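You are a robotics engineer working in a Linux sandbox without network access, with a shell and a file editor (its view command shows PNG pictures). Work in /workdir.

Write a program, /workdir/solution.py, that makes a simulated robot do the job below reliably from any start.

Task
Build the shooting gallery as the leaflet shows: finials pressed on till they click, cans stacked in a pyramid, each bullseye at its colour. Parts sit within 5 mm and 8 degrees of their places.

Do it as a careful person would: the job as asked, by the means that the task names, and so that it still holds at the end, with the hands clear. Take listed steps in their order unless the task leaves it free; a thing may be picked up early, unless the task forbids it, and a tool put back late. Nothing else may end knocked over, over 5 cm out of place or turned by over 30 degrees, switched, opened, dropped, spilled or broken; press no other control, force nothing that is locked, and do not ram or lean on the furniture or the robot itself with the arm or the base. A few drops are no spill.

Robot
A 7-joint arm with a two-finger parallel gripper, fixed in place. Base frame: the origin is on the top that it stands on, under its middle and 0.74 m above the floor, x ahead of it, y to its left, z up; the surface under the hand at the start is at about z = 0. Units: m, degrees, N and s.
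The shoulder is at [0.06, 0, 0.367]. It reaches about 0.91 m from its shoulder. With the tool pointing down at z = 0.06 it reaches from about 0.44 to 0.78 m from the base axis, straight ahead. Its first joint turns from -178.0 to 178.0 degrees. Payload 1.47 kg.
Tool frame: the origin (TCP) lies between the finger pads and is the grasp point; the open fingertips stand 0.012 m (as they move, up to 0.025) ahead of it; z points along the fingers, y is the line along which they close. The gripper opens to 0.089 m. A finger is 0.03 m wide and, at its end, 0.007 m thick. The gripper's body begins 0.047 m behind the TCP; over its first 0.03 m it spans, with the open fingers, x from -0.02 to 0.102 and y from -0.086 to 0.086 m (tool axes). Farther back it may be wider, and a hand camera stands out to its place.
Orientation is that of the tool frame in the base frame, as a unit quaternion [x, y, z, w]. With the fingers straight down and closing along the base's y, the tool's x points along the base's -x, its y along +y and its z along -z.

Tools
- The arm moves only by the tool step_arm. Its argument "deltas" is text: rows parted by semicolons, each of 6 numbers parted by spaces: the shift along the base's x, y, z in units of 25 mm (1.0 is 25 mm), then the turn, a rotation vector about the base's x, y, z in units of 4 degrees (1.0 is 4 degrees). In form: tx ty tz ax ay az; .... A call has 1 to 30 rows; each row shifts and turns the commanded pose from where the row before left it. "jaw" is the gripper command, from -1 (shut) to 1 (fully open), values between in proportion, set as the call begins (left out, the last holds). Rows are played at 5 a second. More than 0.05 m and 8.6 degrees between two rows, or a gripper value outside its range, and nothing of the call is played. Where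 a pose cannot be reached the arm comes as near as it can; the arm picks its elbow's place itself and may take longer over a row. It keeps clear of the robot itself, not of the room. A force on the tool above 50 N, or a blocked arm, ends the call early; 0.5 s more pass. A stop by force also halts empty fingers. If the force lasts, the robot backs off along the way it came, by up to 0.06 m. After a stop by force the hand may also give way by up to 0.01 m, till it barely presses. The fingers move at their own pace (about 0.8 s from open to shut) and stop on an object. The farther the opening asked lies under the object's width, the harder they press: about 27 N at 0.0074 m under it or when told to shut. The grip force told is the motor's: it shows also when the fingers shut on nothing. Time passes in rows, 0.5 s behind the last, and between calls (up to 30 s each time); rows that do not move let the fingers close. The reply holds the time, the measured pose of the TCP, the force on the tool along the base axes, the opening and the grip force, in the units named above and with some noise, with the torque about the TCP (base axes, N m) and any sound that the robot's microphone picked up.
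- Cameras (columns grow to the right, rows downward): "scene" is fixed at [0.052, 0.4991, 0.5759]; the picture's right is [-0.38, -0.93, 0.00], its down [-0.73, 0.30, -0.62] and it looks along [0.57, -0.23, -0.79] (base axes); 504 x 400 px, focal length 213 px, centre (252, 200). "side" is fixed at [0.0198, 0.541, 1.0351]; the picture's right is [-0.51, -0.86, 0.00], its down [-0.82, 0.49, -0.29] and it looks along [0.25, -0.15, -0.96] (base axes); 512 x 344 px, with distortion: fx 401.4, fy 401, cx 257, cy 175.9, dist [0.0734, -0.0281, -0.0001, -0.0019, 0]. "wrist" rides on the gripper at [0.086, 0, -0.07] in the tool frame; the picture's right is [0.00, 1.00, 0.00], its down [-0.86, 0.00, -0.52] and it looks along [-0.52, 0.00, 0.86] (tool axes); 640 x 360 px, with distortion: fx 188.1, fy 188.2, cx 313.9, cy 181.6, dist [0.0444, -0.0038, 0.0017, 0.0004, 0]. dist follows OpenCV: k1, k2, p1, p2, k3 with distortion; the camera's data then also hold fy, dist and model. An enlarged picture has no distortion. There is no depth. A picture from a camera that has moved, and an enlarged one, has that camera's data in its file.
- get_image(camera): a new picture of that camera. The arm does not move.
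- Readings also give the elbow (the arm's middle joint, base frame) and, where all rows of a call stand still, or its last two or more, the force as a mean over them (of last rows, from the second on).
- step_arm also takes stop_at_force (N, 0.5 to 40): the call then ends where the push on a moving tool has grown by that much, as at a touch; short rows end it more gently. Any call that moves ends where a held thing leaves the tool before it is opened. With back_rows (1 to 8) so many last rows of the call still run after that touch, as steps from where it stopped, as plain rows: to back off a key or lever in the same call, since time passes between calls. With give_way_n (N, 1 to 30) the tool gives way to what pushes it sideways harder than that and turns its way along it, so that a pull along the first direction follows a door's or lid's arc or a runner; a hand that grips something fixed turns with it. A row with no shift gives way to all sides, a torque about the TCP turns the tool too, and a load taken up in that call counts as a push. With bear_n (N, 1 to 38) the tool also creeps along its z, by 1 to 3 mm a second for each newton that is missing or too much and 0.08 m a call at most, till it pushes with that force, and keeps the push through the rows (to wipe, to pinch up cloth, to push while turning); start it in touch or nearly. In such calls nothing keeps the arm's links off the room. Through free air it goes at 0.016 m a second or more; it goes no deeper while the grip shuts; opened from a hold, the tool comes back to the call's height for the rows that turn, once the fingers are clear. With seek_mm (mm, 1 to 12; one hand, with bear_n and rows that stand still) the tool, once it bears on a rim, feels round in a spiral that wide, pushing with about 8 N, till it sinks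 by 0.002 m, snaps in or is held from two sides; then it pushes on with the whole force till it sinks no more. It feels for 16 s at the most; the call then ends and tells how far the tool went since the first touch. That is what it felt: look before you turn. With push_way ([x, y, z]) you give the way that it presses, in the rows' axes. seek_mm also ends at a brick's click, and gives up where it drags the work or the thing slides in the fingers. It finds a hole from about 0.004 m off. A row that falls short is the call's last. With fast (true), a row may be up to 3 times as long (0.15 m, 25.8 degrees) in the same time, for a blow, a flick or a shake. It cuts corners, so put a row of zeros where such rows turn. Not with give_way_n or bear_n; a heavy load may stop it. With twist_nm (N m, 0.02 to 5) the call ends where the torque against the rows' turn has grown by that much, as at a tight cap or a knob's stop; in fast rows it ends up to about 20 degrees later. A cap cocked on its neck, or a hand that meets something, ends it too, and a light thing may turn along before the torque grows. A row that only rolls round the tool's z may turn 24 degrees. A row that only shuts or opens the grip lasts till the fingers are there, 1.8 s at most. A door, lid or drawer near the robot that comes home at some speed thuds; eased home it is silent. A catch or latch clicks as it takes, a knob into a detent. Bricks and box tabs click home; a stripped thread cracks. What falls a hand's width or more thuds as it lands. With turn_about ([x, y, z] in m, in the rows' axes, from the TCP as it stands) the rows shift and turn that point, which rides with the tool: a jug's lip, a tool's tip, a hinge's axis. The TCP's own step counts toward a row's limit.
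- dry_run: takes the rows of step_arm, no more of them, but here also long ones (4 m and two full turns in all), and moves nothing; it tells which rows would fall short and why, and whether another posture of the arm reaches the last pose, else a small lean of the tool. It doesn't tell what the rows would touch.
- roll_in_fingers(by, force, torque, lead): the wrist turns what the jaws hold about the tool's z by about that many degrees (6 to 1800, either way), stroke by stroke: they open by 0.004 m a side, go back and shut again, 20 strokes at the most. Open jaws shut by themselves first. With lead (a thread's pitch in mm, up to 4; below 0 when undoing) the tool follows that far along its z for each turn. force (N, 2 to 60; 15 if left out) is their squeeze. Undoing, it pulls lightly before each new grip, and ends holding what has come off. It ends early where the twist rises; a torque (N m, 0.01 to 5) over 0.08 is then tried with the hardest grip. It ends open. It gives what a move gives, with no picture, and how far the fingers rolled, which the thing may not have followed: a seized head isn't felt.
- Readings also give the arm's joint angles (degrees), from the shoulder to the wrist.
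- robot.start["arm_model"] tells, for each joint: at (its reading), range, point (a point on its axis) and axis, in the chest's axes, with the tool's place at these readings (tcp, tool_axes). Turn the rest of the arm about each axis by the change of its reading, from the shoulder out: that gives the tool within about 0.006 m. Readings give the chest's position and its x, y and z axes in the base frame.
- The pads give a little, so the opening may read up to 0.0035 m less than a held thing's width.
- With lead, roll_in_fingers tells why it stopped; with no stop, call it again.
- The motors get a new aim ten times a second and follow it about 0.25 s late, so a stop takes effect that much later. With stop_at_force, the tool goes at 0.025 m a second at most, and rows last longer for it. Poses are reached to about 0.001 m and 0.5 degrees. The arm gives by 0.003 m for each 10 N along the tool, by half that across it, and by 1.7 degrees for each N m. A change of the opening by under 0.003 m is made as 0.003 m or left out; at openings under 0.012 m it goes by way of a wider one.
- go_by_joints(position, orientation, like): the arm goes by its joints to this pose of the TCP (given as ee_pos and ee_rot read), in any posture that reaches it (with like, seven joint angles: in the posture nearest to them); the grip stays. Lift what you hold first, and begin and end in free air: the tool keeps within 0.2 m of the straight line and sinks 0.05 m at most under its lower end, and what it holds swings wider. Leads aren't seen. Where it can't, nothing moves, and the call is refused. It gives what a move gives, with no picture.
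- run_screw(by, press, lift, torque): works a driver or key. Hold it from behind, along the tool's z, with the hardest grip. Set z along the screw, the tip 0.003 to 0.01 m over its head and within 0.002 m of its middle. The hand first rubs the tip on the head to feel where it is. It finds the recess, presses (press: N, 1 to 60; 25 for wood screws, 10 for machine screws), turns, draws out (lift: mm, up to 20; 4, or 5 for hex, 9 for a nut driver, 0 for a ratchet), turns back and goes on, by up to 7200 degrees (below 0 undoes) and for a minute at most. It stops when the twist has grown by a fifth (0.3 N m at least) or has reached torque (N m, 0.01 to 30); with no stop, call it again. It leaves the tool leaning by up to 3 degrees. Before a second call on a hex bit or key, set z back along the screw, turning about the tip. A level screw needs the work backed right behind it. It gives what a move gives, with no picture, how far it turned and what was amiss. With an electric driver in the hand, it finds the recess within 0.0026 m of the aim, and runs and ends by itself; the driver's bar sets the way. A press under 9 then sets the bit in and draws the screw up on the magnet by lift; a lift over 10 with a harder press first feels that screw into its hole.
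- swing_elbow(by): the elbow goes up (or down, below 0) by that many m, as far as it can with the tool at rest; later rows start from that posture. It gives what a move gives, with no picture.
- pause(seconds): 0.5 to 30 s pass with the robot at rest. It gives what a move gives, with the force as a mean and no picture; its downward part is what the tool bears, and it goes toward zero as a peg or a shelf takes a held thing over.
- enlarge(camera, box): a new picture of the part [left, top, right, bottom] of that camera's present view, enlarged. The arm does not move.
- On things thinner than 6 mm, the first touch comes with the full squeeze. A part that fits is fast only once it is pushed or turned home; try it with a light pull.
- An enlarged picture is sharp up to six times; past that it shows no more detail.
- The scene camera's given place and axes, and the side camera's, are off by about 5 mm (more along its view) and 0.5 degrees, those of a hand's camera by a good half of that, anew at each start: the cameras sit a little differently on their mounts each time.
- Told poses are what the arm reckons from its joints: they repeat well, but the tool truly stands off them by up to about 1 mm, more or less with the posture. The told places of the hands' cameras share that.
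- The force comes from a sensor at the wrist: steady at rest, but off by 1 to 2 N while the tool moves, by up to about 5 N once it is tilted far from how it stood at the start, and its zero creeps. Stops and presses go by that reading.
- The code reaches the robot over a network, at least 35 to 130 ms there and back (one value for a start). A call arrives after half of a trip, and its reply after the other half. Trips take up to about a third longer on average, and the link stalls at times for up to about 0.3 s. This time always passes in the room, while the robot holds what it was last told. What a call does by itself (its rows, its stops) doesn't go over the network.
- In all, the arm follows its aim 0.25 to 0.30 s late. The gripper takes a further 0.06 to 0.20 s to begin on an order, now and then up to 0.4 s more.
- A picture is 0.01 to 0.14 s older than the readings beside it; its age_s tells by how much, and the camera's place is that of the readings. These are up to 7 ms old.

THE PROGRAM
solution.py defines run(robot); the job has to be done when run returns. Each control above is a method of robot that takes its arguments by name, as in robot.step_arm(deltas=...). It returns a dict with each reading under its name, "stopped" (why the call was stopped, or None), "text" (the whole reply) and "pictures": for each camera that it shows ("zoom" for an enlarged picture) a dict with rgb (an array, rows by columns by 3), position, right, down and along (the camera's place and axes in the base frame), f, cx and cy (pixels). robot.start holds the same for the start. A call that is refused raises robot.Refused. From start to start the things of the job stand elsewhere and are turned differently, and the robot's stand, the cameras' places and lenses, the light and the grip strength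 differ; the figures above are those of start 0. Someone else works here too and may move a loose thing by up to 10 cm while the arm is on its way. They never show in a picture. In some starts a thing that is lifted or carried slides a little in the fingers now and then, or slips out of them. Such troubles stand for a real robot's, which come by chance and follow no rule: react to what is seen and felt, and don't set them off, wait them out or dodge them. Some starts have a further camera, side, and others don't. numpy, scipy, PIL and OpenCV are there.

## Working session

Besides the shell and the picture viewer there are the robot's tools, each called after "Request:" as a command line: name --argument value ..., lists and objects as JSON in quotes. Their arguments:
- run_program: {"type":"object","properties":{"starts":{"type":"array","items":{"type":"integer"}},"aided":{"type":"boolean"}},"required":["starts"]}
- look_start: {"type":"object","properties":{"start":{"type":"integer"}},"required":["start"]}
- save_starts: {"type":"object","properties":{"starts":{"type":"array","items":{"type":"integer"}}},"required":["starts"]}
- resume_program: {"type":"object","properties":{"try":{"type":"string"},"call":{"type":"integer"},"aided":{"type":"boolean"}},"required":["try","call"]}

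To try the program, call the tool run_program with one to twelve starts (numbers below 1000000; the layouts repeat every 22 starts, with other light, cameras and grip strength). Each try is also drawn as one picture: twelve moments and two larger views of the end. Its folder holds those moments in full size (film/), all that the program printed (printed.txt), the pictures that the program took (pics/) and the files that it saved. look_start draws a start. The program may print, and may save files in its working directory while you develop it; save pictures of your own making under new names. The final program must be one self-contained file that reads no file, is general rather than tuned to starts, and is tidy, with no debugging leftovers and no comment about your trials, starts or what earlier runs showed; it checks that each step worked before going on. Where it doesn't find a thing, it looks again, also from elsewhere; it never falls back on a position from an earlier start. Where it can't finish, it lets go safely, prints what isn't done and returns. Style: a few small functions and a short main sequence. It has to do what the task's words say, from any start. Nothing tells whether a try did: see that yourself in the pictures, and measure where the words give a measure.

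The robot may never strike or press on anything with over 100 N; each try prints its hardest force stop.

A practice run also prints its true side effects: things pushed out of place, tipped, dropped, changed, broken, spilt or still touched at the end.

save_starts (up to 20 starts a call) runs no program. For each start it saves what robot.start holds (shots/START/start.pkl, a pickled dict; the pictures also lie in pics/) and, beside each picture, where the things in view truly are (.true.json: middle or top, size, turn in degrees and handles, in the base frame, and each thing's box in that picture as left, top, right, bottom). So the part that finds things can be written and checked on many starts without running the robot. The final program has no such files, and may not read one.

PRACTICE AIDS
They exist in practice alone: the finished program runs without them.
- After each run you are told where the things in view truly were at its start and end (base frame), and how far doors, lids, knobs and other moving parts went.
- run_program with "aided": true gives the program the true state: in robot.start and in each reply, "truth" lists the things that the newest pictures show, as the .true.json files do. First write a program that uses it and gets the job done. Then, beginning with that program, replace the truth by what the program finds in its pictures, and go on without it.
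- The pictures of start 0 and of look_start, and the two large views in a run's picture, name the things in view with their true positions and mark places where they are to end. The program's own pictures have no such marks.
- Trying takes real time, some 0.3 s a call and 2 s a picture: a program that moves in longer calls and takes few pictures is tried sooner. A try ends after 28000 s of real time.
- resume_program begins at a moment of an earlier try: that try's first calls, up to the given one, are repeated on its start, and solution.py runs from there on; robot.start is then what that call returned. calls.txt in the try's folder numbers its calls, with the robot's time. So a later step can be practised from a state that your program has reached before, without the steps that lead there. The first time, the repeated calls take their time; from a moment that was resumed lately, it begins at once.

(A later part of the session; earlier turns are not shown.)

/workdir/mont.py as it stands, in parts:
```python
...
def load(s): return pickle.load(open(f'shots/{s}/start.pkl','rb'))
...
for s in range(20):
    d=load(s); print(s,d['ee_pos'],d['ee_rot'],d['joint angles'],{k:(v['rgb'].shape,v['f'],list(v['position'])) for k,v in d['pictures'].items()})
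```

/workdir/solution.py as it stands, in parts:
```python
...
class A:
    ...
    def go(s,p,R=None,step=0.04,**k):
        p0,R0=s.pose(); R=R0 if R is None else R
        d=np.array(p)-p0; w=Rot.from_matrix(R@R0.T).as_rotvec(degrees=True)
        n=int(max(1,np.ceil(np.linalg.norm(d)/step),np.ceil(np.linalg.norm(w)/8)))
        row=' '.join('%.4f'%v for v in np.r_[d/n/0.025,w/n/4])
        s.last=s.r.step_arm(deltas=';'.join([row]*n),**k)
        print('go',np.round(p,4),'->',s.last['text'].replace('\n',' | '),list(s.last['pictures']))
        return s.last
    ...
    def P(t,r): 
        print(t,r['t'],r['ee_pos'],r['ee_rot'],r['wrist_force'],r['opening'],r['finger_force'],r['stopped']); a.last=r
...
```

```bash
cd /workdir; cat > lib0.py <<'E'
import numpy as np, cv2, pickle
from scipy.spatial.transform import Rotation as Rot
def down(yaw):
    a=np.radians(yaw); x=np.array([np.cos(a),np.sin(a),0]); z=np.array([0,0,-1.])
    return np.column_stack([x,np.cross(z,x),z])
def proj(p,X):
    d=np.asarray(X,float)-p['position']; z=d@p['along']
    x,y=d@p['right']/z,d@p['down']/z
    if 'dist' in p:
        k1,k2,p1,p2,k3=p['dist']; r=x*x+y*y; g=1+k1*r+k2*r*r
        x,y=x*g+2*p1*x*y+p2*(r+2*x*x),y*g+p1*(r+2*y*y)+2*p2*x*y
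    return np.stack([p['cx']+p['f']*x,p['cy']+p.get('fy',p['f'])*y],-1)
class A:
    def __init__(s,robot):
        s.r=robot; s.last=robot.start; s.p,s.R=s.pose(); s.pics={}; s.w=robot.start['pictures']['wrist']; s.log=open('log.txt','w')
    def pose(s): return np.array(s.last['ee_pos']),Rot.from_quat(s.last['ee_rot']).as_matrix()
    def go(s,p,R=None,step=0.04,**k):
        R=s.R if R is None else R
        d=np.array(p)-s.p; w=Rot.from_matrix(R@s.R.T).as_rotvec(degrees=True)
        n=int(max(1,np.ceil(np.linalg.norm(d)/step),np.ceil(np.linalg.norm(w)/8)))
        row=' '.join('%.5f'%v for v in np.r_[d/n/0.025,w/n/4])
        s.last=s.r.step_arm(deltas=';'.join([row]*n),**k); s.p=np.array(p,float); s.R=R
        print('go',np.round(p,4),k,'->',s.last['text'].replace('\n',' | '),file=s.log,flush=True)
        return s.last
    def save(s,name,pic):
        pic=dict(pic,ee=s.pose(),opening=s.last['opening'],q=s.last['joint angles']); pickle.dump(pic,open(name+'.pkl','wb'))
    def wcam(s):
        p,R=s.pose(); w=dict(s.w)
        w.update(position=p+R@[0.086,0,-0.07],right=R@[0,1,0],down=R@[-.8564,0,-.5163],along=R@[-.5163,0,.8564]); return w
    def zoomat(s,name,X,k=4,cam='wrist'):
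        c=s.wcam() if cam=='wrist' else s.r.start['pictures'][cam]
        H,W=c['rgb'].shape[:2]; u=proj(c,X); h=np.array([W,H])/k/2
        u=np.clip(u,h,np.array([W,H])-h)
        return s.zoom(name,cam,[int(v) for v in np.r_[u-h,u+h]])
    def zoom(s,name,cam,box):
        r=s.r.enlarge(camera=cam,box=box); p=r['pictures']['zoom']; s.save(name,p); return p
    def pic(s,name,cam='wrist'):
        r=s.r.get_image(camera=cam); p=r['pictures'][cam]; s.save(name,p); return p
E
cat lib0.py > solution.py; cat >> solution.py <<'E'
def K(x,y,z): return np.array([0.41+y/1000,0.395-x/1000,z/1000])
def run(robot):
    a=A(robot)
    # gripper outline
    a.go([0.42,0.349,0.33],down(157.7))
    for j in [1,-0.25,-0.44,-0.85]:
        a.go(a.p,jaw=j); a.zoomat('gF%.2f'%j,a.p+[0,0,.06],2.6,'scene')
    a.go(a.p,down(247.7),jaw=-0.44); a.zoomat('gS',a.p+[0,0,.06],2.6,'scene')
    a.go(a.p,down(337.7),jaw=-0.44); a.zoomat('gB',a.p+[0,0,.06],2.6,'scene')
    a.go(a.p,down(260),jaw=1)
    a.go(K(0,-122,200),down(270))
    for yaw in [270,180,90]:
        a.go(K(0,-122,120),down(yaw)); a.go(a.p)
        a.pic(f'c{yaw}')
        a.zoomat(f'c{yaw}_all',K(0,-122,30),1.6)
        for n,X in dict(ring=K(0,-122,45),sl=K(-125,-67,30),sr=K(125,-67,30),dl=K(-60,-180,30),dr=K(60,-180,30)).items():
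            a.zoomat(f'c{yaw}_{n}',X,3 if n in('ring','dl','dr') else 5)
    a.go(K(0,-122,220),down(180))
    a.go(K(210,-20,200),down(180)); a.go(a.p)
    a.zoomat('p1_top',K(210,13,140),5); a.zoomat('p1_foot',K(210,13,20),6); a.zoomat('p1_fin',K(228,-25,20),6); a.zoomat('p1_can',K(192,-76,25),6); a.zoomat('p1_beam',K(335,28,23),6)
    a.go(K(190,13,200),down(90)); a.go(a.p)
    a.zoomat('p2_top',K(210,13,140),5); a.zoomat('p2_foot',K(210,13,20),6); a.zoomat('p2_fin',K(228,-25,20),6); a.zoomat('p2_can',K(192,-76,25),6); a.zoomat('p2_slat',K(105,20,30),4)
    a.go(K(280,-100,200),down(180))
    a.go(K(300,-150,130),down(180)); a.go(a.p)
    a.zoomat('b1_near',K(335,-222,23),6); a.zoomat('b1_far',K(335,28,23),6); a.zoomat('b1_fin',K(228,-25,20),6); a.zoomat('b1_can',K(291,-68,25),6)
    a.go(K(280,-100,200),down(180))
    a.go(K(-220,-100,200),down(180))
    a.go(K(-220,-110,120),down(180)); a.go(a.p)
    a.zoomat('e1',K(-203,-87,45),3); a.zoomat('e1_slat',K(-335,0,30),5);  a.zoomat('e1_post',K(-210,13,100),2)
    a.go(K(-220,-110,130),down(270)); a.go(a.p)
    a.zoomat('e2',K(-203,-87,45),3); a.zoomat('e2_slat',K(-335,-190,30),4)
    a.go(K(-220,-110,220),down(180))
    a.go(K(0,-50,220),down(180)); a.pic('leaf')
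E
cat > pk.py <<'E'
import pickle,sys,glob,cv2,numpy as np
def L(n,d=None):
    d=d or sorted(glob.glob('/workdir/runs/*'))[-1]
    return pickle.load(open(f'{d}/{n}.pkl','rb'))
def mont(ims,out,cols=3,names=None):
    h=max(i.shape[0] for i in ims); w=max(i.shape[1] for i in ims)
    ims=[np.ascontiguousarray(np.pad(i,((0,h-i.shape[0]),(0,w-i.shape[1]),(0,0)))) for i in ims]
    if names:
        for i,n in zip(ims,names): cv2.putText(i,str(n),(4,16),0,0.55,(255,0,255),2)
    while len(ims)%cols: ims.append(ims[0]*0)
    cv2.imwrite(out,np.vstack([np.hstack(ims[i:i+cols]) for i in range(0,len(ims),cols)])[...,::-1])
if __name__=='__main__':
    mont([L(n)['rgb'] for n in sys.argv[2:]],'/workdir/v/a.png',int(sys.argv[1]),sys.argv[2:])
E
```

```text
(no output)
```

Request:
run_program --starts '[0]'

```text
start 0: the program ran to its end; ended at 63 s after 78 calls; force stops 0; side effects: none; picture: runs/005_start0/film.png
truly, at the start (base frame, m): grooved post middle [0.423, 0.605, 0.086], turned -90.0 degrees; grooved post middle [0.423, 0.185, 0.086], turned 90.0 degrees; green back slat middle [0.41, 0.395, 0.029], turned -90.0 degrees; teal back slat middle [0.313, 0.73, 0.029], turned 0.0 degrees; blue back slat middle [0.45, 0.395, 0.029], turned -90.0 degrees; red roof beam middle [0.313, 0.06, 0.017], turned 0.0 degrees; yellow bullseye middle [0.223, 0.67, 0.043], turned -90.0 degrees; red bullseye middle [0.323, 0.598, 0.043], turned -90.0 degrees; blue bullseye middle [0.323, 0.67, 0.043], turned -90.0 degrees; green bullseye middle [0.223, 0.598, 0.043], turned -90.0 degrees; orange toy can middle [0.334, 0.203, 0.025], turned -13.0 degrees; orange toy can middle [0.342, 0.104, 0.025], turned -89.0 degrees; orange toy can middle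 [0.258, 0.217, 0.025], turned 163.0 degrees; orange toy can middle [0.278, 0.126, 0.025], turned -90.0 degrees; orange toy can middle [0.208, 0.192, 0.025], turned -90.0 degrees; orange toy can middle [0.208, 0.126, 0.025], turned -90.0 degrees
truly, at the end (base frame, m): grooved post middle [0.423, 0.605, 0.086], turned -90.0 degrees; grooved post middle [0.423, 0.185, 0.086], turned 90.0 degrees; green back slat middle [0.41, 0.395, 0.029], turned -90.0 degrees; teal back slat middle [0.313, 0.73, 0.029], turned 0.0 degrees; blue back slat middle [0.45, 0.395, 0.029], turned -90.0 degrees; red roof beam middle [0.313, 0.06, 0.017], turned 0.0 degrees; yellow bullseye middle [0.223, 0.67, 0.043], turned -90.0 degrees; red bullseye middle [0.323, 0.598, 0.043], turned -90.0 degrees; blue bullseye middle [0.323, 0.67, 0.043], turned -90.0 degrees; green bullseye middle [0.223, 0.598, 0.043], turned -90.0 degrees; orange toy can middle [0.334, 0.203, 0.025], turned -13.0 degrees; orange toy can middle [0.342, 0.104, 0.025], turned -89.0 degrees; orange toy can middle [0.258, 0.217, 0.025], turned 163.0 degrees; orange toy can middle [0.278, 0.126, 0.025], turned -90.0 degrees; orange toy can middle [0.208, 0.192, 0.025], turned -90.0 degrees; orange toy can middle [0.208, 0.126, 0.025], turned -90.0 degrees
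```

```bash
cd /workdir; cat > t.py <<'E'
from pk import *; from lib0 import *
ims=[]
for n in ['gF1.00','gF-0.25','gF-0.44','gF-0.85','gS','gB']:
    p=L(n); P,R=p['ee']
    ax=R[:,0] if n=='gS' else R[:,1]
    s=2.2; u,v=np.meshgrid(np.arange(-130*s,130*s)/s/1000,np.arange(-190*s,45*s)/s/1000)
    X=P+u[...,None]*ax+v[...,None]*R[:,2]
    m=proj(p,X).astype(np.float32); im=cv2.remap(p['rgb'],m[...,0],m[...,1],cv2.INTER_CUBIC)
    im=(255*(im/255.)**0.6).astype(np.uint8)
    for g in range(-120,130,20):
        x=int((g+130)*s); im[:,x]=im[:,x]//2+np.array([127,0,0] if g else [0,127,0],np.uint8)
    for g in range(-180,45,20):
        y=int((g+190)*s); im[y]=im[y]//2+np.array([127,0,0] if g else [0,127,0],np.uint8)
    ims.append(im); print(n,p['opening'])
mont(ims,'v/a.png',3)
E
python3 t.py
```

```text
gF1.00 0.0888
gF-0.25 0.0336
gF-0.44 0.0249
gF-0.85 0.0072
gS 0.0243
gB 0.0243
```

View /workdir/v/a.png

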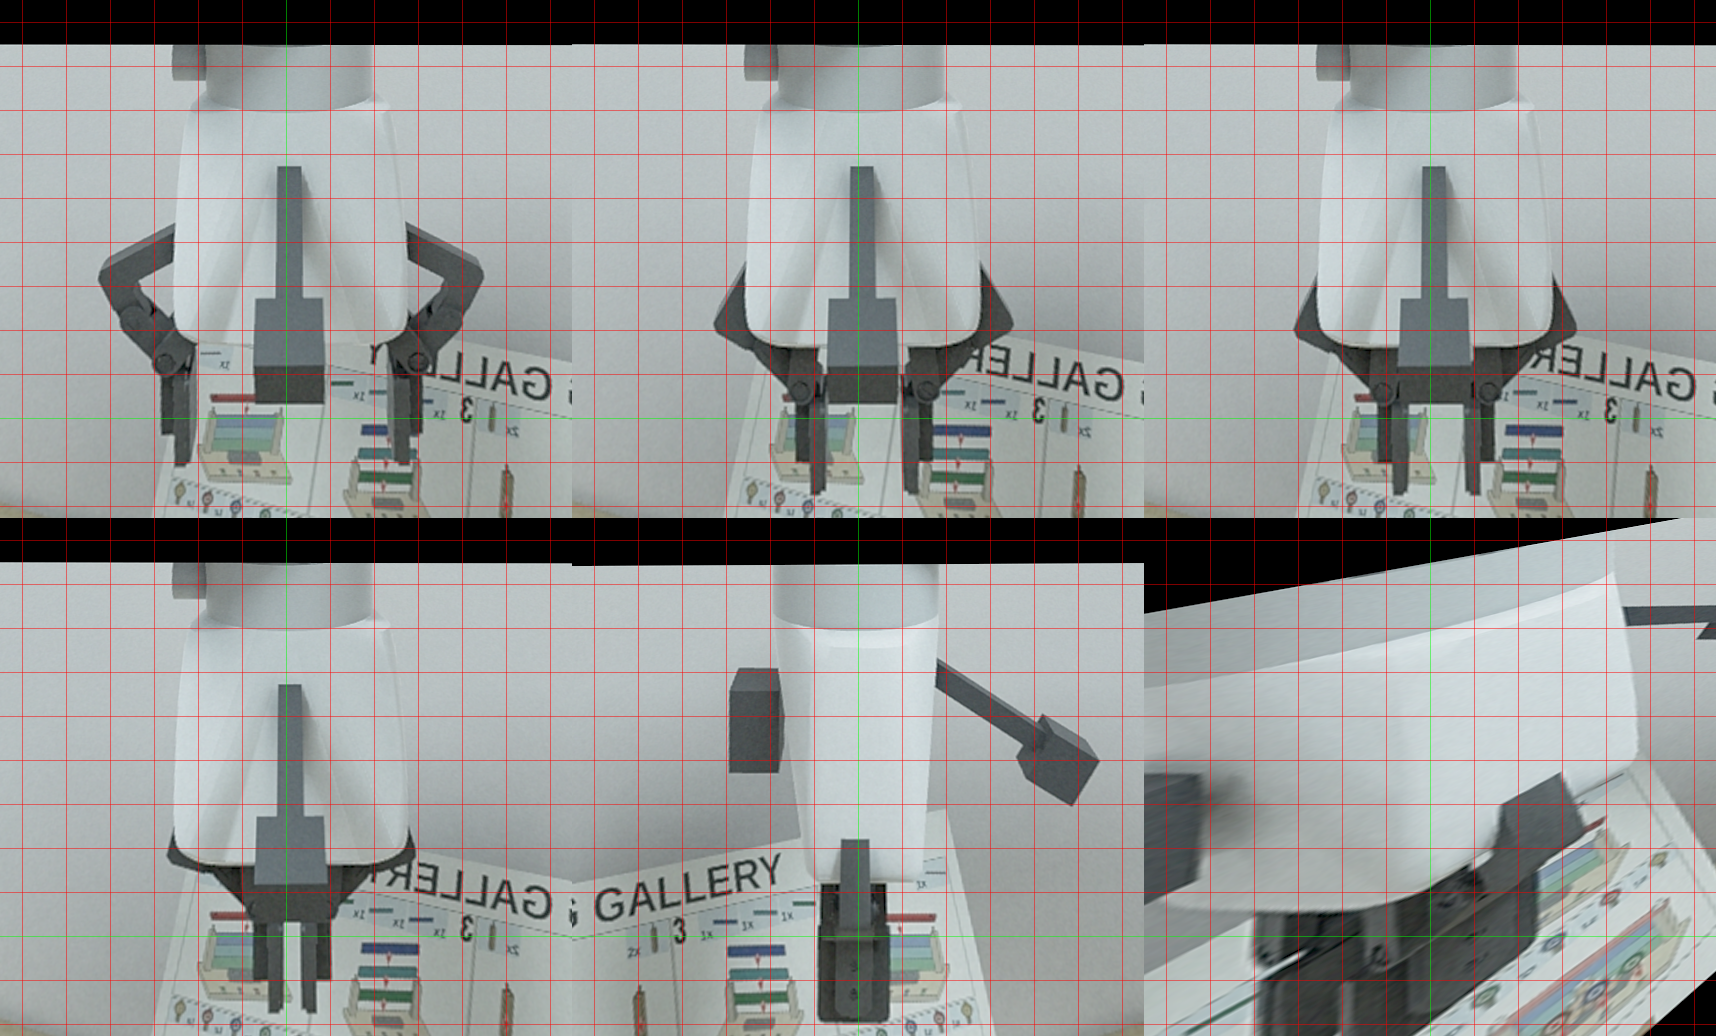

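```bash
cd /workdir; python3 pk.py 3 c270 c270_all c270_ring c180 c180_sl c180_dl c90 c90_sr c90_dr; cp v/a.png v/b.png; python3 pk.py 3 p1_top p1_foot p1_fin p2_top p2_foot p2_fin p2_slat b1_near b1_fin b1_can e1 e1_slat; grep -o "ee_rot: [^|]*|\|joint angles: [^|]*|" runs/005_start0/log.txt | paste - - | head -40
```

```text
ee_rot: [0.192, 0.981, 0.0, 0.001] |	joint angles: [23.8, 6.3, 21.3, 109.5, -2.6, 64.6, -111.8] |
ee_rot: [0.191, 0.982, 0.001, 0.0] |	joint angles: [23.7, 6.2, 21.3, 109.6, -2.5, 64.5, -112.1] |
ee_rot: [0.193, 0.981, 0.001, 0.0] |	joint angles: [23.7, 6.2, 21.3, 109.6, -2.5, 64.5, -111.8] |
ee_rot: [0.193, 0.981, 0.001, 0.0] |	joint angles: [23.7, 6.2, 21.3, 109.6, -2.5, 64.5, -111.8] |
ee_rot: [0.193, 0.981, 0.001, 0.0] |	joint angles: [23.7, 6.2, 21.3, 109.6, -2.5, 64.5, -111.8] |
ee_rot: [-0.559, 0.829, 0.001, 0.003] |	joint angles: [-28.5, 38.5, 90.3, 107.0, -39.8, 76.6, -175.5] |
ee_rot: [-0.695, 0.719, 0.002, 0.001] |	joint angles: [-7.7, 97.4, 128.1, 102.5, -89.4, 128.5, -175.6] |
ee_rot: [-0.088, 0.996, -0.001, 0.001] |	joint angles: [-7.5, 97.1, 128.0, 102.3, -89.4, 128.6, -97.7] |
ee_rot: [-0.175, 0.985, -0.002, 0.0] |	joint angles: [-11.5, 97.1, 105.4, 122.9, -87.7, 107.0, -89.4] |
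ee_rot: [-0.174, 0.985, -0.001, -0.002] |	joint angles: [-14.6, 98.3, 93.5, 124.6, -94.7, 97.7, -90.6] |
ee_rot: [-0.174, 0.985, -0.001, -0.002] |	joint angles: [-14.7, 98.3, 93.6, 124.7, -94.7, 97.7, -90.7] |
ee_rot: [0.573, 0.82, -0.001, -0.001] |	joint angles: [-14.8, 97.1, 93.0, 124.7, -94.0, 96.4, -0.6] |
ee_rot: [0.572, 0.82, -0.001, -0.001] |	joint angles: [-14.8, 97.1, 93.0, 124.7, -94.0, 96.4, -0.8] |
ee_rot: [0.984, 0.176, -0.001, -0.001] |	joint angles: [-14.8, 99.4, 93.9, 124.8, -95.4, 98.5, 89.0] |
ee_rot: [0.984, 0.176, -0.001, -0.001] |	joint angles: [-14.8, 99.4, 93.9, 124.8, -95.4, 98.5, 89.1] |
ee_rot: [0.574, 0.819, 0.002, -0.002] |	joint angles: [-11.9, 93.5, 106.6, 122.2, -84.1, 105.6, 0.5] |
ee_rot: [0.573, 0.82, 0.001, -0.001] |	joint angles: [-54.0, 99.3, 106.2, 138.6, -83.9, 107.5, -25.9] |
ee_rot: [0.574, 0.819, 0.0, 0.0] |	joint angles: [-53.8, 99.1, 106.2, 138.4, -83.9, 107.6, -25.7] |
ee_rot: [0.985, 0.174, -0.001, -0.001] |	joint angles: [-48.8, 94.2, 104.2, 130.5, -83.7, 103.5, 62.0] |
ee_rot: [0.985, 0.175, -0.001, -0.001] |	joint angles: [-48.9, 94.2, 104.3, 130.6, -83.7, 103.5, 61.8] |
ee_rot: [0.573, 0.82, 0.002, 0.0] |	joint angles: [-76.4, 99.0, 108.5, 157.7, -76.3, 105.1, -28.5] |
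ee_rot: [0.574, 0.819, 0.002, 0.001] |	joint angles: [-134.4, 24.6, 149.2, 177.7, -28.5, 26.4, -66.8] |
ee_rot: [0.574, 0.819, 0.002, 0.001] |	joint angles: [-134.4, 24.6, 149.2, 177.7, -28.5, 26.4, -66.8] |
ee_rot: [0.574, 0.819, 0.001, 0.001] |	joint angles: [-128.7, 29.9, 150.0, 164.7, -21.1, 43.6, -69.6] |
ee_rot: [0.574, 0.819, -0.001, 0.001] |	joint angles: [-94.3, -49.8, 151.5, 69.8, 23.4, 66.0, -53.5] |
ee_rot: [0.574, 0.819, 0.001, 0.001] |	joint angles: [-93.0, -55.8, 152.1, 73.5, 27.3, 57.1, -55.1] |
ee_rot: [0.574, 0.819, 0.002, 0.0] |	joint angles: [-92.9, -55.7, 152.1, 73.6, 27.3, 57.0, -55.1] |
ee_rot: [-0.174, 0.985, 0.002, 0.0] |	joint angles: [-94.4, -54.2, 154.3, 73.7, 24.8, 57.4, -144.0] |
ee_rot: [-0.173, 0.985, 0.002, 0.001] |	joint angles: [-94.3, -54.2, 154.2, 73.6, 24.8, 57.4, -143.8] |
ee_rot: [0.574, 0.819, 0.001, 0.001] |	joint angles: [-85.1, -52.6, 135.8, 69.3, 35.6, 71.3, -58.5] |
ee_rot: [0.572, 0.82, 0.001, 0.001] |	joint angles: [-73.0, -23.4, 122.0, 118.6, 25.5, 51.3, -75.5] |
```

View /workdir/v/b.png

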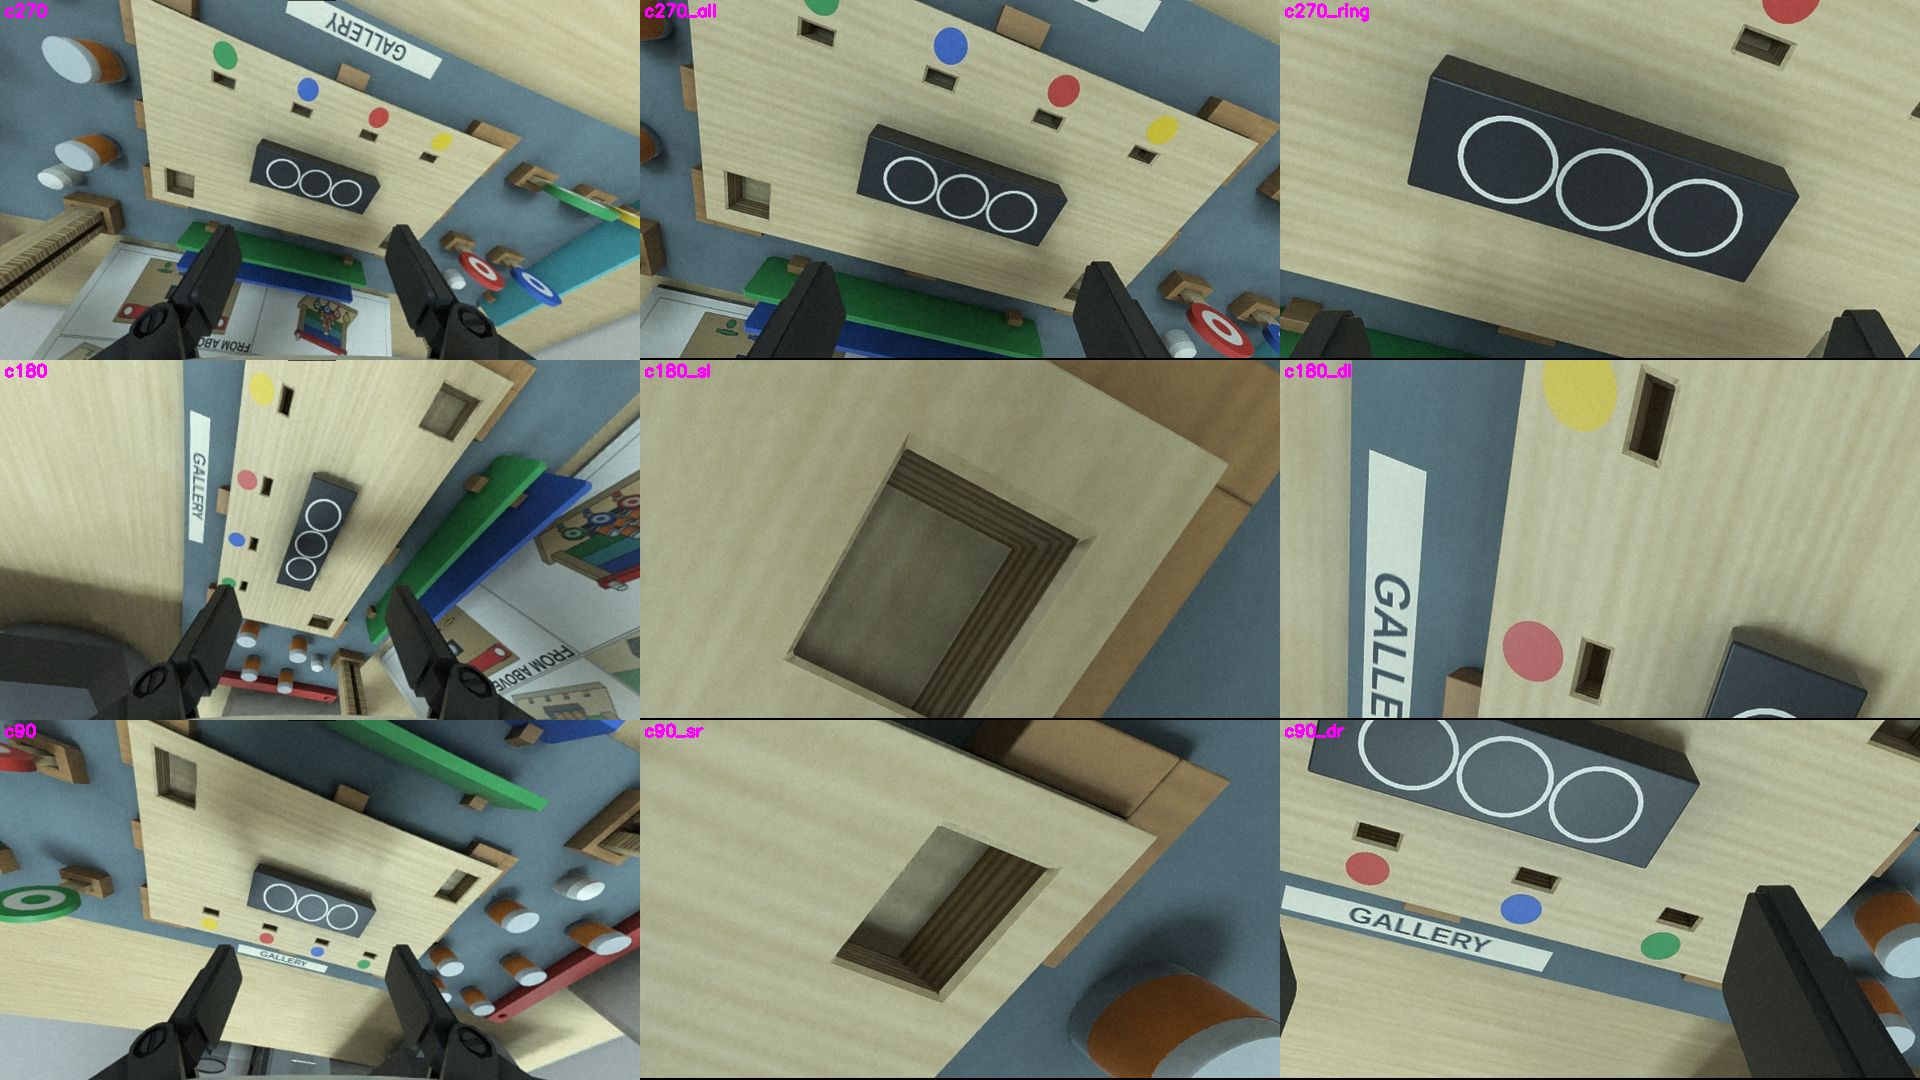

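View /workdir/v/a.png

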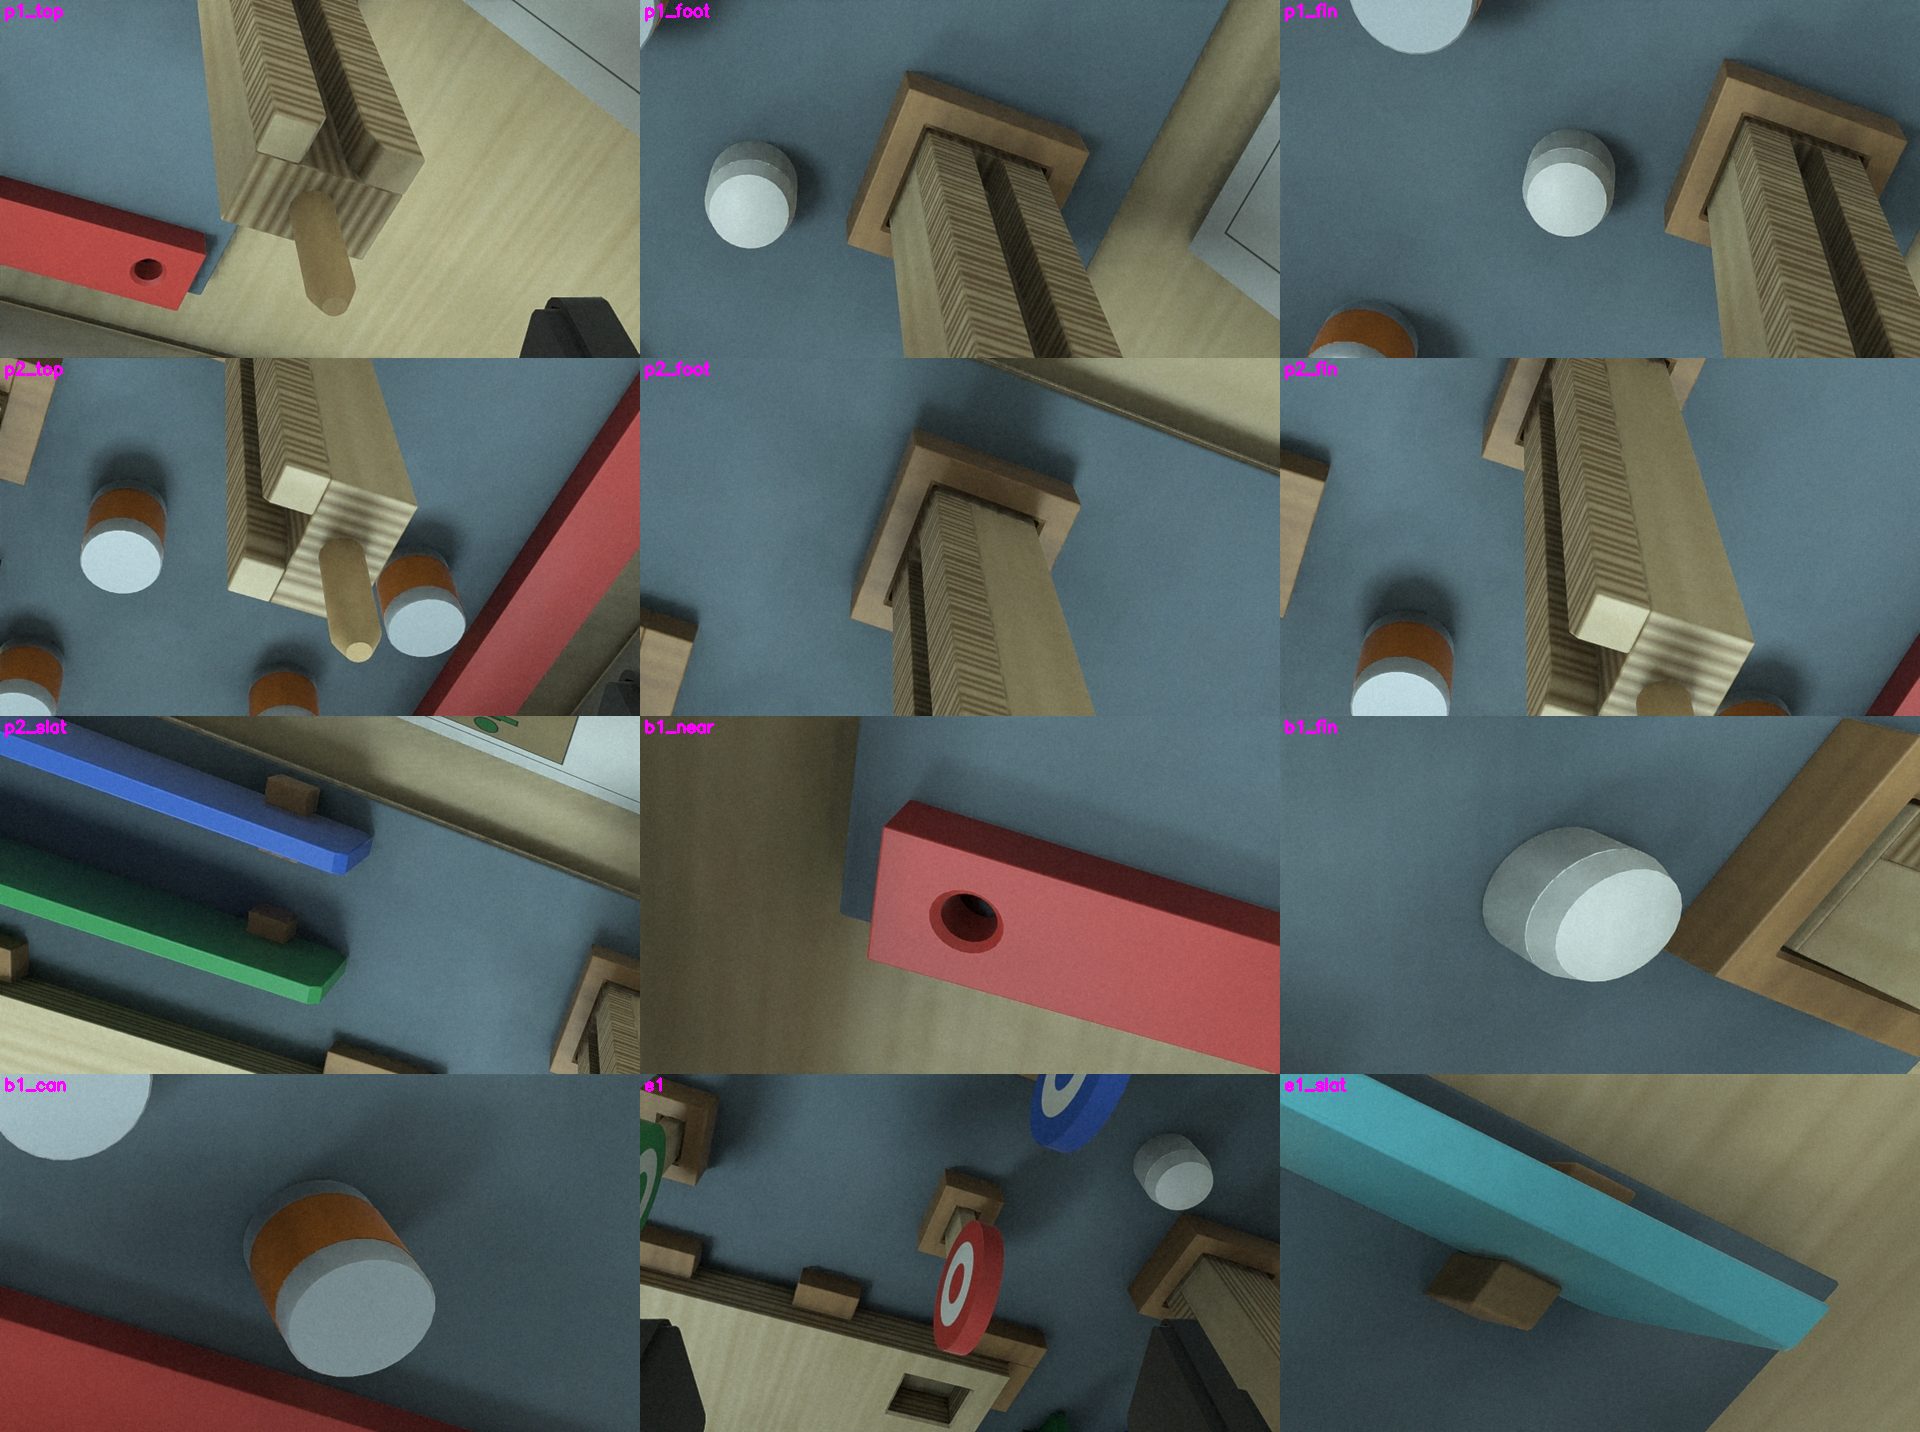

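```bash
cd /workdir; cat > geo.py <<'E'
from pk import *; from lib0 import proj
from scipy.spatial.transform import Rotation as Rot
from scipy.optimize import least_squares
from scipy.ndimage import map_coordinates,gaussian_filter
D='/workdir/runs/005_start0'
def K(X):
    X=np.asarray(X,float); return np.stack([0.41+X[...,1]/1000,0.395-X[...,0]/1000,X[...,2]/1000],-1)
def Kinv(P): return np.stack([(0.395-P[...,1])*1000,(P[...,0]-0.41)*1000,P[...,2]*1000],-1)
def cal(p,c):
    M=np.column_stack([p['right'],p['down'],p['along']]); M2=M@Rot.from_rotvec(np.radians(c[3:6])).as_matrix()
    return dict(p,position=p['position']+M@c[:3]/1000,right=M2[:,0],down=M2[:,1],along=M2[:,2])
def back(p,uv,z):
    uv=np.asarray(uv,float); d=((uv[...,0]-p['cx'])/p['f'])[...,None]*p['right']+((uv[...,1]-p['cy'])/p['f'])[...,None]*p['down']+p['along']
    return Kinv(p['position']+d*((z/1000-p['position'][2])/d[...,2])[...,None])
def ortho(p,x0,x1,y0,y1,z,s,grid=10,axes=(0,1,2)):
    u,v=np.meshgrid(x0+np.arange((x1-x0)*s)/s,y1-np.arange((y1-y0)*s)/s)
    X=np.zeros(u.shape+(3,)); X[...,axes[0]]=u; X[...,axes[1]]=v; X[...,axes[2]]=z
    m=proj(p,K(X)).astype(np.float32); im=cv2.remap(p['rgb'],m[...,0],m[...,1],cv2.INTER_CUBIC)
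    if grid:
        for g in np.arange(np.ceil(x0/grid)*grid,x1,grid):
            x=int(round((g-x0)*s)); im[::3,x]=(255,0,0); cv2.putText(im,'%g'%g,(x+2,im.shape[0]-4),0,0.38,(255,255,0),1)
        for g in np.arange(np.ceil(y0/grid)*grid+grid*(y0%grid==0),y1,grid):
            y=int(round((y1-g)*s)); im[y,::3]=(255,0,0); cv2.putText(im,'%g'%g,(2,y-2),0,0.38,(255,255,0),1)
    return im
E
cat > t.py <<'E'
from geo import *
ims=[ortho(L(n,D),-160,160,-220,-20,z,2,20) for z in (25,45) for n in ['c270_all','c180_all','c90_all']]
mont(ims,'v/a.png',3)
E
python3 t.py
```

```text
(no output)
```

View /workdir/v/a.png

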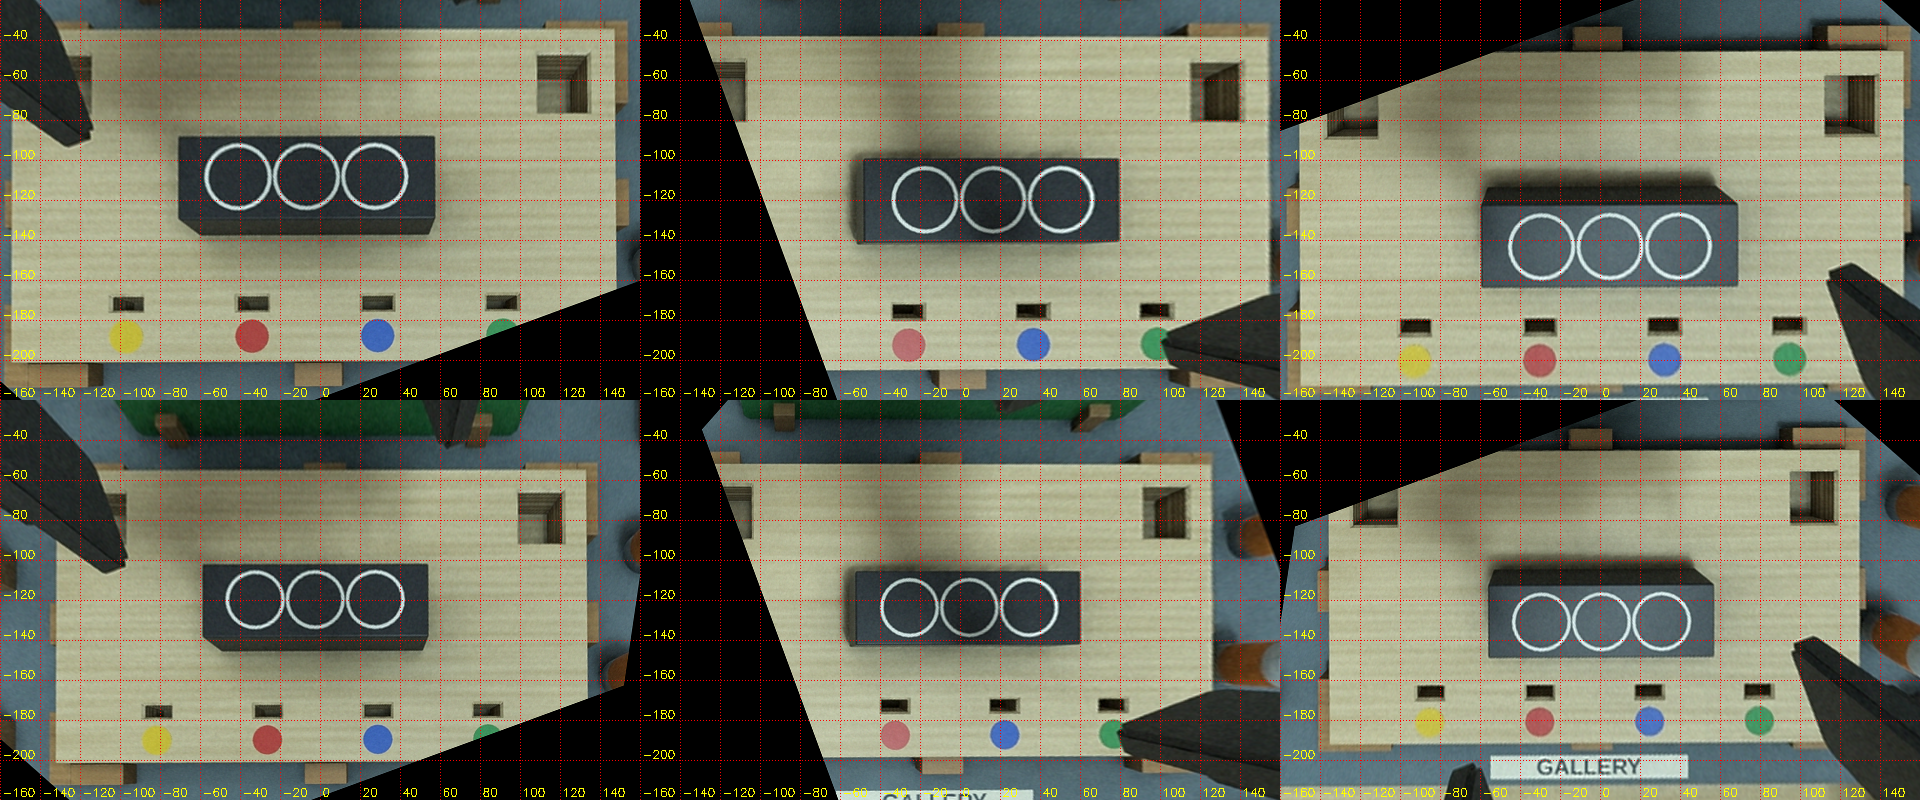

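```bash
cd /workdir; cat > ba.py <<'E'
from geo import *
views=[L(f'c{y}_{n}',D) for y in (270,180,90) for n in ('all','ring','dl','dr')]+[L(n,'/workdir/runs/003_start0') for n in ('w1_0','w1_1','w2_0','w3_0','w3_1')]
P0=np.array([[-90,-189,32],[-30,-189,32],[30,-189,32],[90,-189,32],[-28,-127,52],[0,-127,52],[28,-127,52]],float)
obs=[]
for vi,p in enumerate(views):
    for k,X in enumerate(P0):
        s=6; h=20 if k>3 else 14
        im=ortho(p,X[0]-h,X[0]+h,X[1]-h,X[1]+h,X[2],s,0).astype(np.float32)
        yy,xx=np.mgrid[:im.shape[0],:im.shape[1]]
        if k<4:
            c=np.log(im+8); c-=c.mean(2,keepdims=True); c=cv2.GaussianBlur(c,(0,0),1.5)
            d=np.linalg.norm(c-np.median(np.r_[c[0],c[:,0],c[:,-1]],0),axis=2); m=d>d[h*s,h*s]/2
            n,lab=cv2.connectedComponents(m.astype(np.uint8)); m=lab==lab[h*s,h*s]
        else:
            g=im.mean(2); m=g<(np.percentile(g,98)+g[h*s,h*s])/2
            n,lab=cv2.connectedComponents(m.astype(np.uint8),connectivity=4); m=lab==lab[h*s,h*s]
        r=np.sqrt(m.sum()/np.pi); cx,cy=xx[m].mean(),yy[m].mean()
        if np.hypot(xx[m]-cx,yy[m]-cy).max()>r*1.08 or (im[m].sum(1)==0).any() or not 7<r/s<14: continue
        obs.append((vi,k,proj(p,K([X[0]-h+cx/s,X[1]+h-cy/s,X[2]])),r/s))
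print(len(obs),[ (o[1],round(o[3],2)) for o in obs][:14])
def res(x):
    c=x[:6]; P=x[6:].reshape(-1,3); out=[]
    for vi,k,uv,_ in obs:
        p=cal(views[vi],c); out+=list((back(p,uv,P[k,2])-P[k])[:2]/0.3)
    return np.r_[out,c[:3]/3,c[3:]/0.3,(P[:4,2]-P[:4,2].mean())/.05,(P[4:,2]-P[4:,2].mean())/.05]
r=least_squares(res,np.r_[np.zeros(6),P0.ravel()])
np.set_printoptions(precision=2,suppress=True)
print(r.x[:6]); print(r.x[6:].reshape(-1,3)); print('sd',np.sqrt(np.diag(np.linalg.inv(r.jac.T@r.jac)))[:9])
e=res(r.x)[:2*len(obs)].reshape(-1,2)*.3
for vi in range(len(views)):
    i=[j for j,o in enumerate(obs) if o[0]==vi]
    if i: print(vi,len(i),e[i].mean(0),e[i].std(0))
np.save('cal0.npy',r.x[:6])
E
python3 ba.py
```

```text
63 [(0, np.float64(7.77)), (1, np.float64(7.83)), (2, np.float64(7.86)), (4, np.float64(12.34)), (5, np.float64(12.35)), (6, np.float64(12.33)), (4, np.float64(12.39)), (5, np.float64(12.38)), (6, np.float64(12.36)), (0, np.float64(7.91)), (1, np.float64(7.93)), (2, np.float64(7.92)), (5, np.float64(12.38)), (2, np.float64(7.93))]
[ 0.74 -2.41 -1.51 -0.06 -0.14  0.15]
[[ -91.28 -190.94   32.13]
 [ -31.09 -191.     32.13]
 [  28.92 -190.92   32.12]
 [  88.8  -190.75   32.12]
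 [ -29.99 -124.99   50.12]
 [  -1.01 -124.99   50.12]
 [  27.92 -124.95   50.11]]
sd [0.19 1.56 2.57 0.07 0.05 0.04 0.15 0.16 3.01]
0 6 [ 0.05 -0.1 ] [0.06 0.04]
1 3 [-0.06  0.06] [0.04 0.02]
2 4 [-0.13  0.05] [0.08 0.05]
3 2 [ 0.05 -0.08] [0.07 0.05]
4 5 [-0.14 -0.15] [0.14 0.07]
5 4 [0.03 0.05] [0.05 0.07]
6 1 [0.05 0.03] [0. 0.]
7 3 [0.03 0.07] [0.04 0.04]
8 7 [-0.13  0.16] [0.08 0.09]
9 5 [ 0.08 -0.04] [0.04 0.03]
10 5 [ 0.07 -0.12] [0.07 0.07]
11 5 [ 0.08 -0.07] [0.04 0.02]
12 7 [ 0.08 -0.05] [0.03 0.07]
13 3 [0.05 0.06] [0.01 0.03]
14 1 [-0.11  0.42] [0. 0.]
15 1 [-0.13  0.06] [0. 0.]
16 1 [-0.03  0.34] [0. 0.]
```

```bash
cd /workdir; cat >> geo.py <<'E'
c0=np.load('/workdir/cal0.npy')
def C(n,d=D): return cal(L(n,d),c0)
def tri(*a):
    A=np.zeros((3,3)); b=np.zeros(3); rs=[]
    for n,uv in a:
        p=C(n); d=(uv[0]-p['cx'])/p['f']*p['right']+(uv[1]-p['cy'])/p['f']*p['down']+p['along']; d/=np.linalg.norm(d)
        M=np.eye(3)-np.outer(d,d); A+=M; b+=M@p['position']; rs.append((M,p['position']))
    X=np.linalg.solve(A,b); return Kinv(X).round(2),[round(1000*np.linalg.norm(M@(X-o)),2) for M,o in rs]
E
cat > t.py <<'E'
from geo import *
print('peg tip',tri(('p1_top',(334,305)),('p2_top',(359,652-358))))
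print('post corner front-inner',tri(('p1_top',(256,150)),('p2_top',(228,589-358))))
print('post corner back-outer',tri(('p1_top',(361,259)),('p2_top',(417,506-358))))
print('finial top',tri(('p1_foot',(749-640,211)),('p1_fin',(1566-1280,199)),('b1_fin',(1619-1280,924-716))))
print('can top',tri(('b1_can',(362,1317-1074)),('p2_top',(424,627-358))))
s=10
ims=[ortho(C('c180_sl'),-150,-100,-90,-40,32.1,s,5),ortho(C('c90_sr'),100,150,-90,-40,32.1,s,5),ortho(C('c180_dl'),-115,-65,-205,-155,32.1,s,5),ortho(C('c90_dr'),5,55,-205,-155,32.1,s,5)]
ims+=[ortho(C('p1_top'),185,235,-12,38,137,s,5),ortho(C('p2_top'),185,235,-12,38,137,s,5),ortho(C('b1_near'),310,360,-245,-195,24,s,5),ortho(C('p1_foot'),185,235,-12,38,24,s,5)]
mont(ims,'v/a.png',4)
E
python3 t.py
```

```text
peg tip (array([213.  ,  12.29, 163.05]), [np.float64(0.21), np.float64(0.21)])
post corner front-inner (array([199.99,  -1.97, 140.82]), [np.float64(3.22), np.float64(3.22)])
post corner back-outer (array([220.68,  26.1 , 138.98]), [np.float64(0.18), np.float64(0.18)])
finial top (array([226.  , -33.55,  32.84]), [np.float64(0.18), np.float64(0.25), np.float64(0.38)])
can top (array([289.13, -68.06,  42.19]), [np.float64(0.21), np.float64(0.21)])
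```

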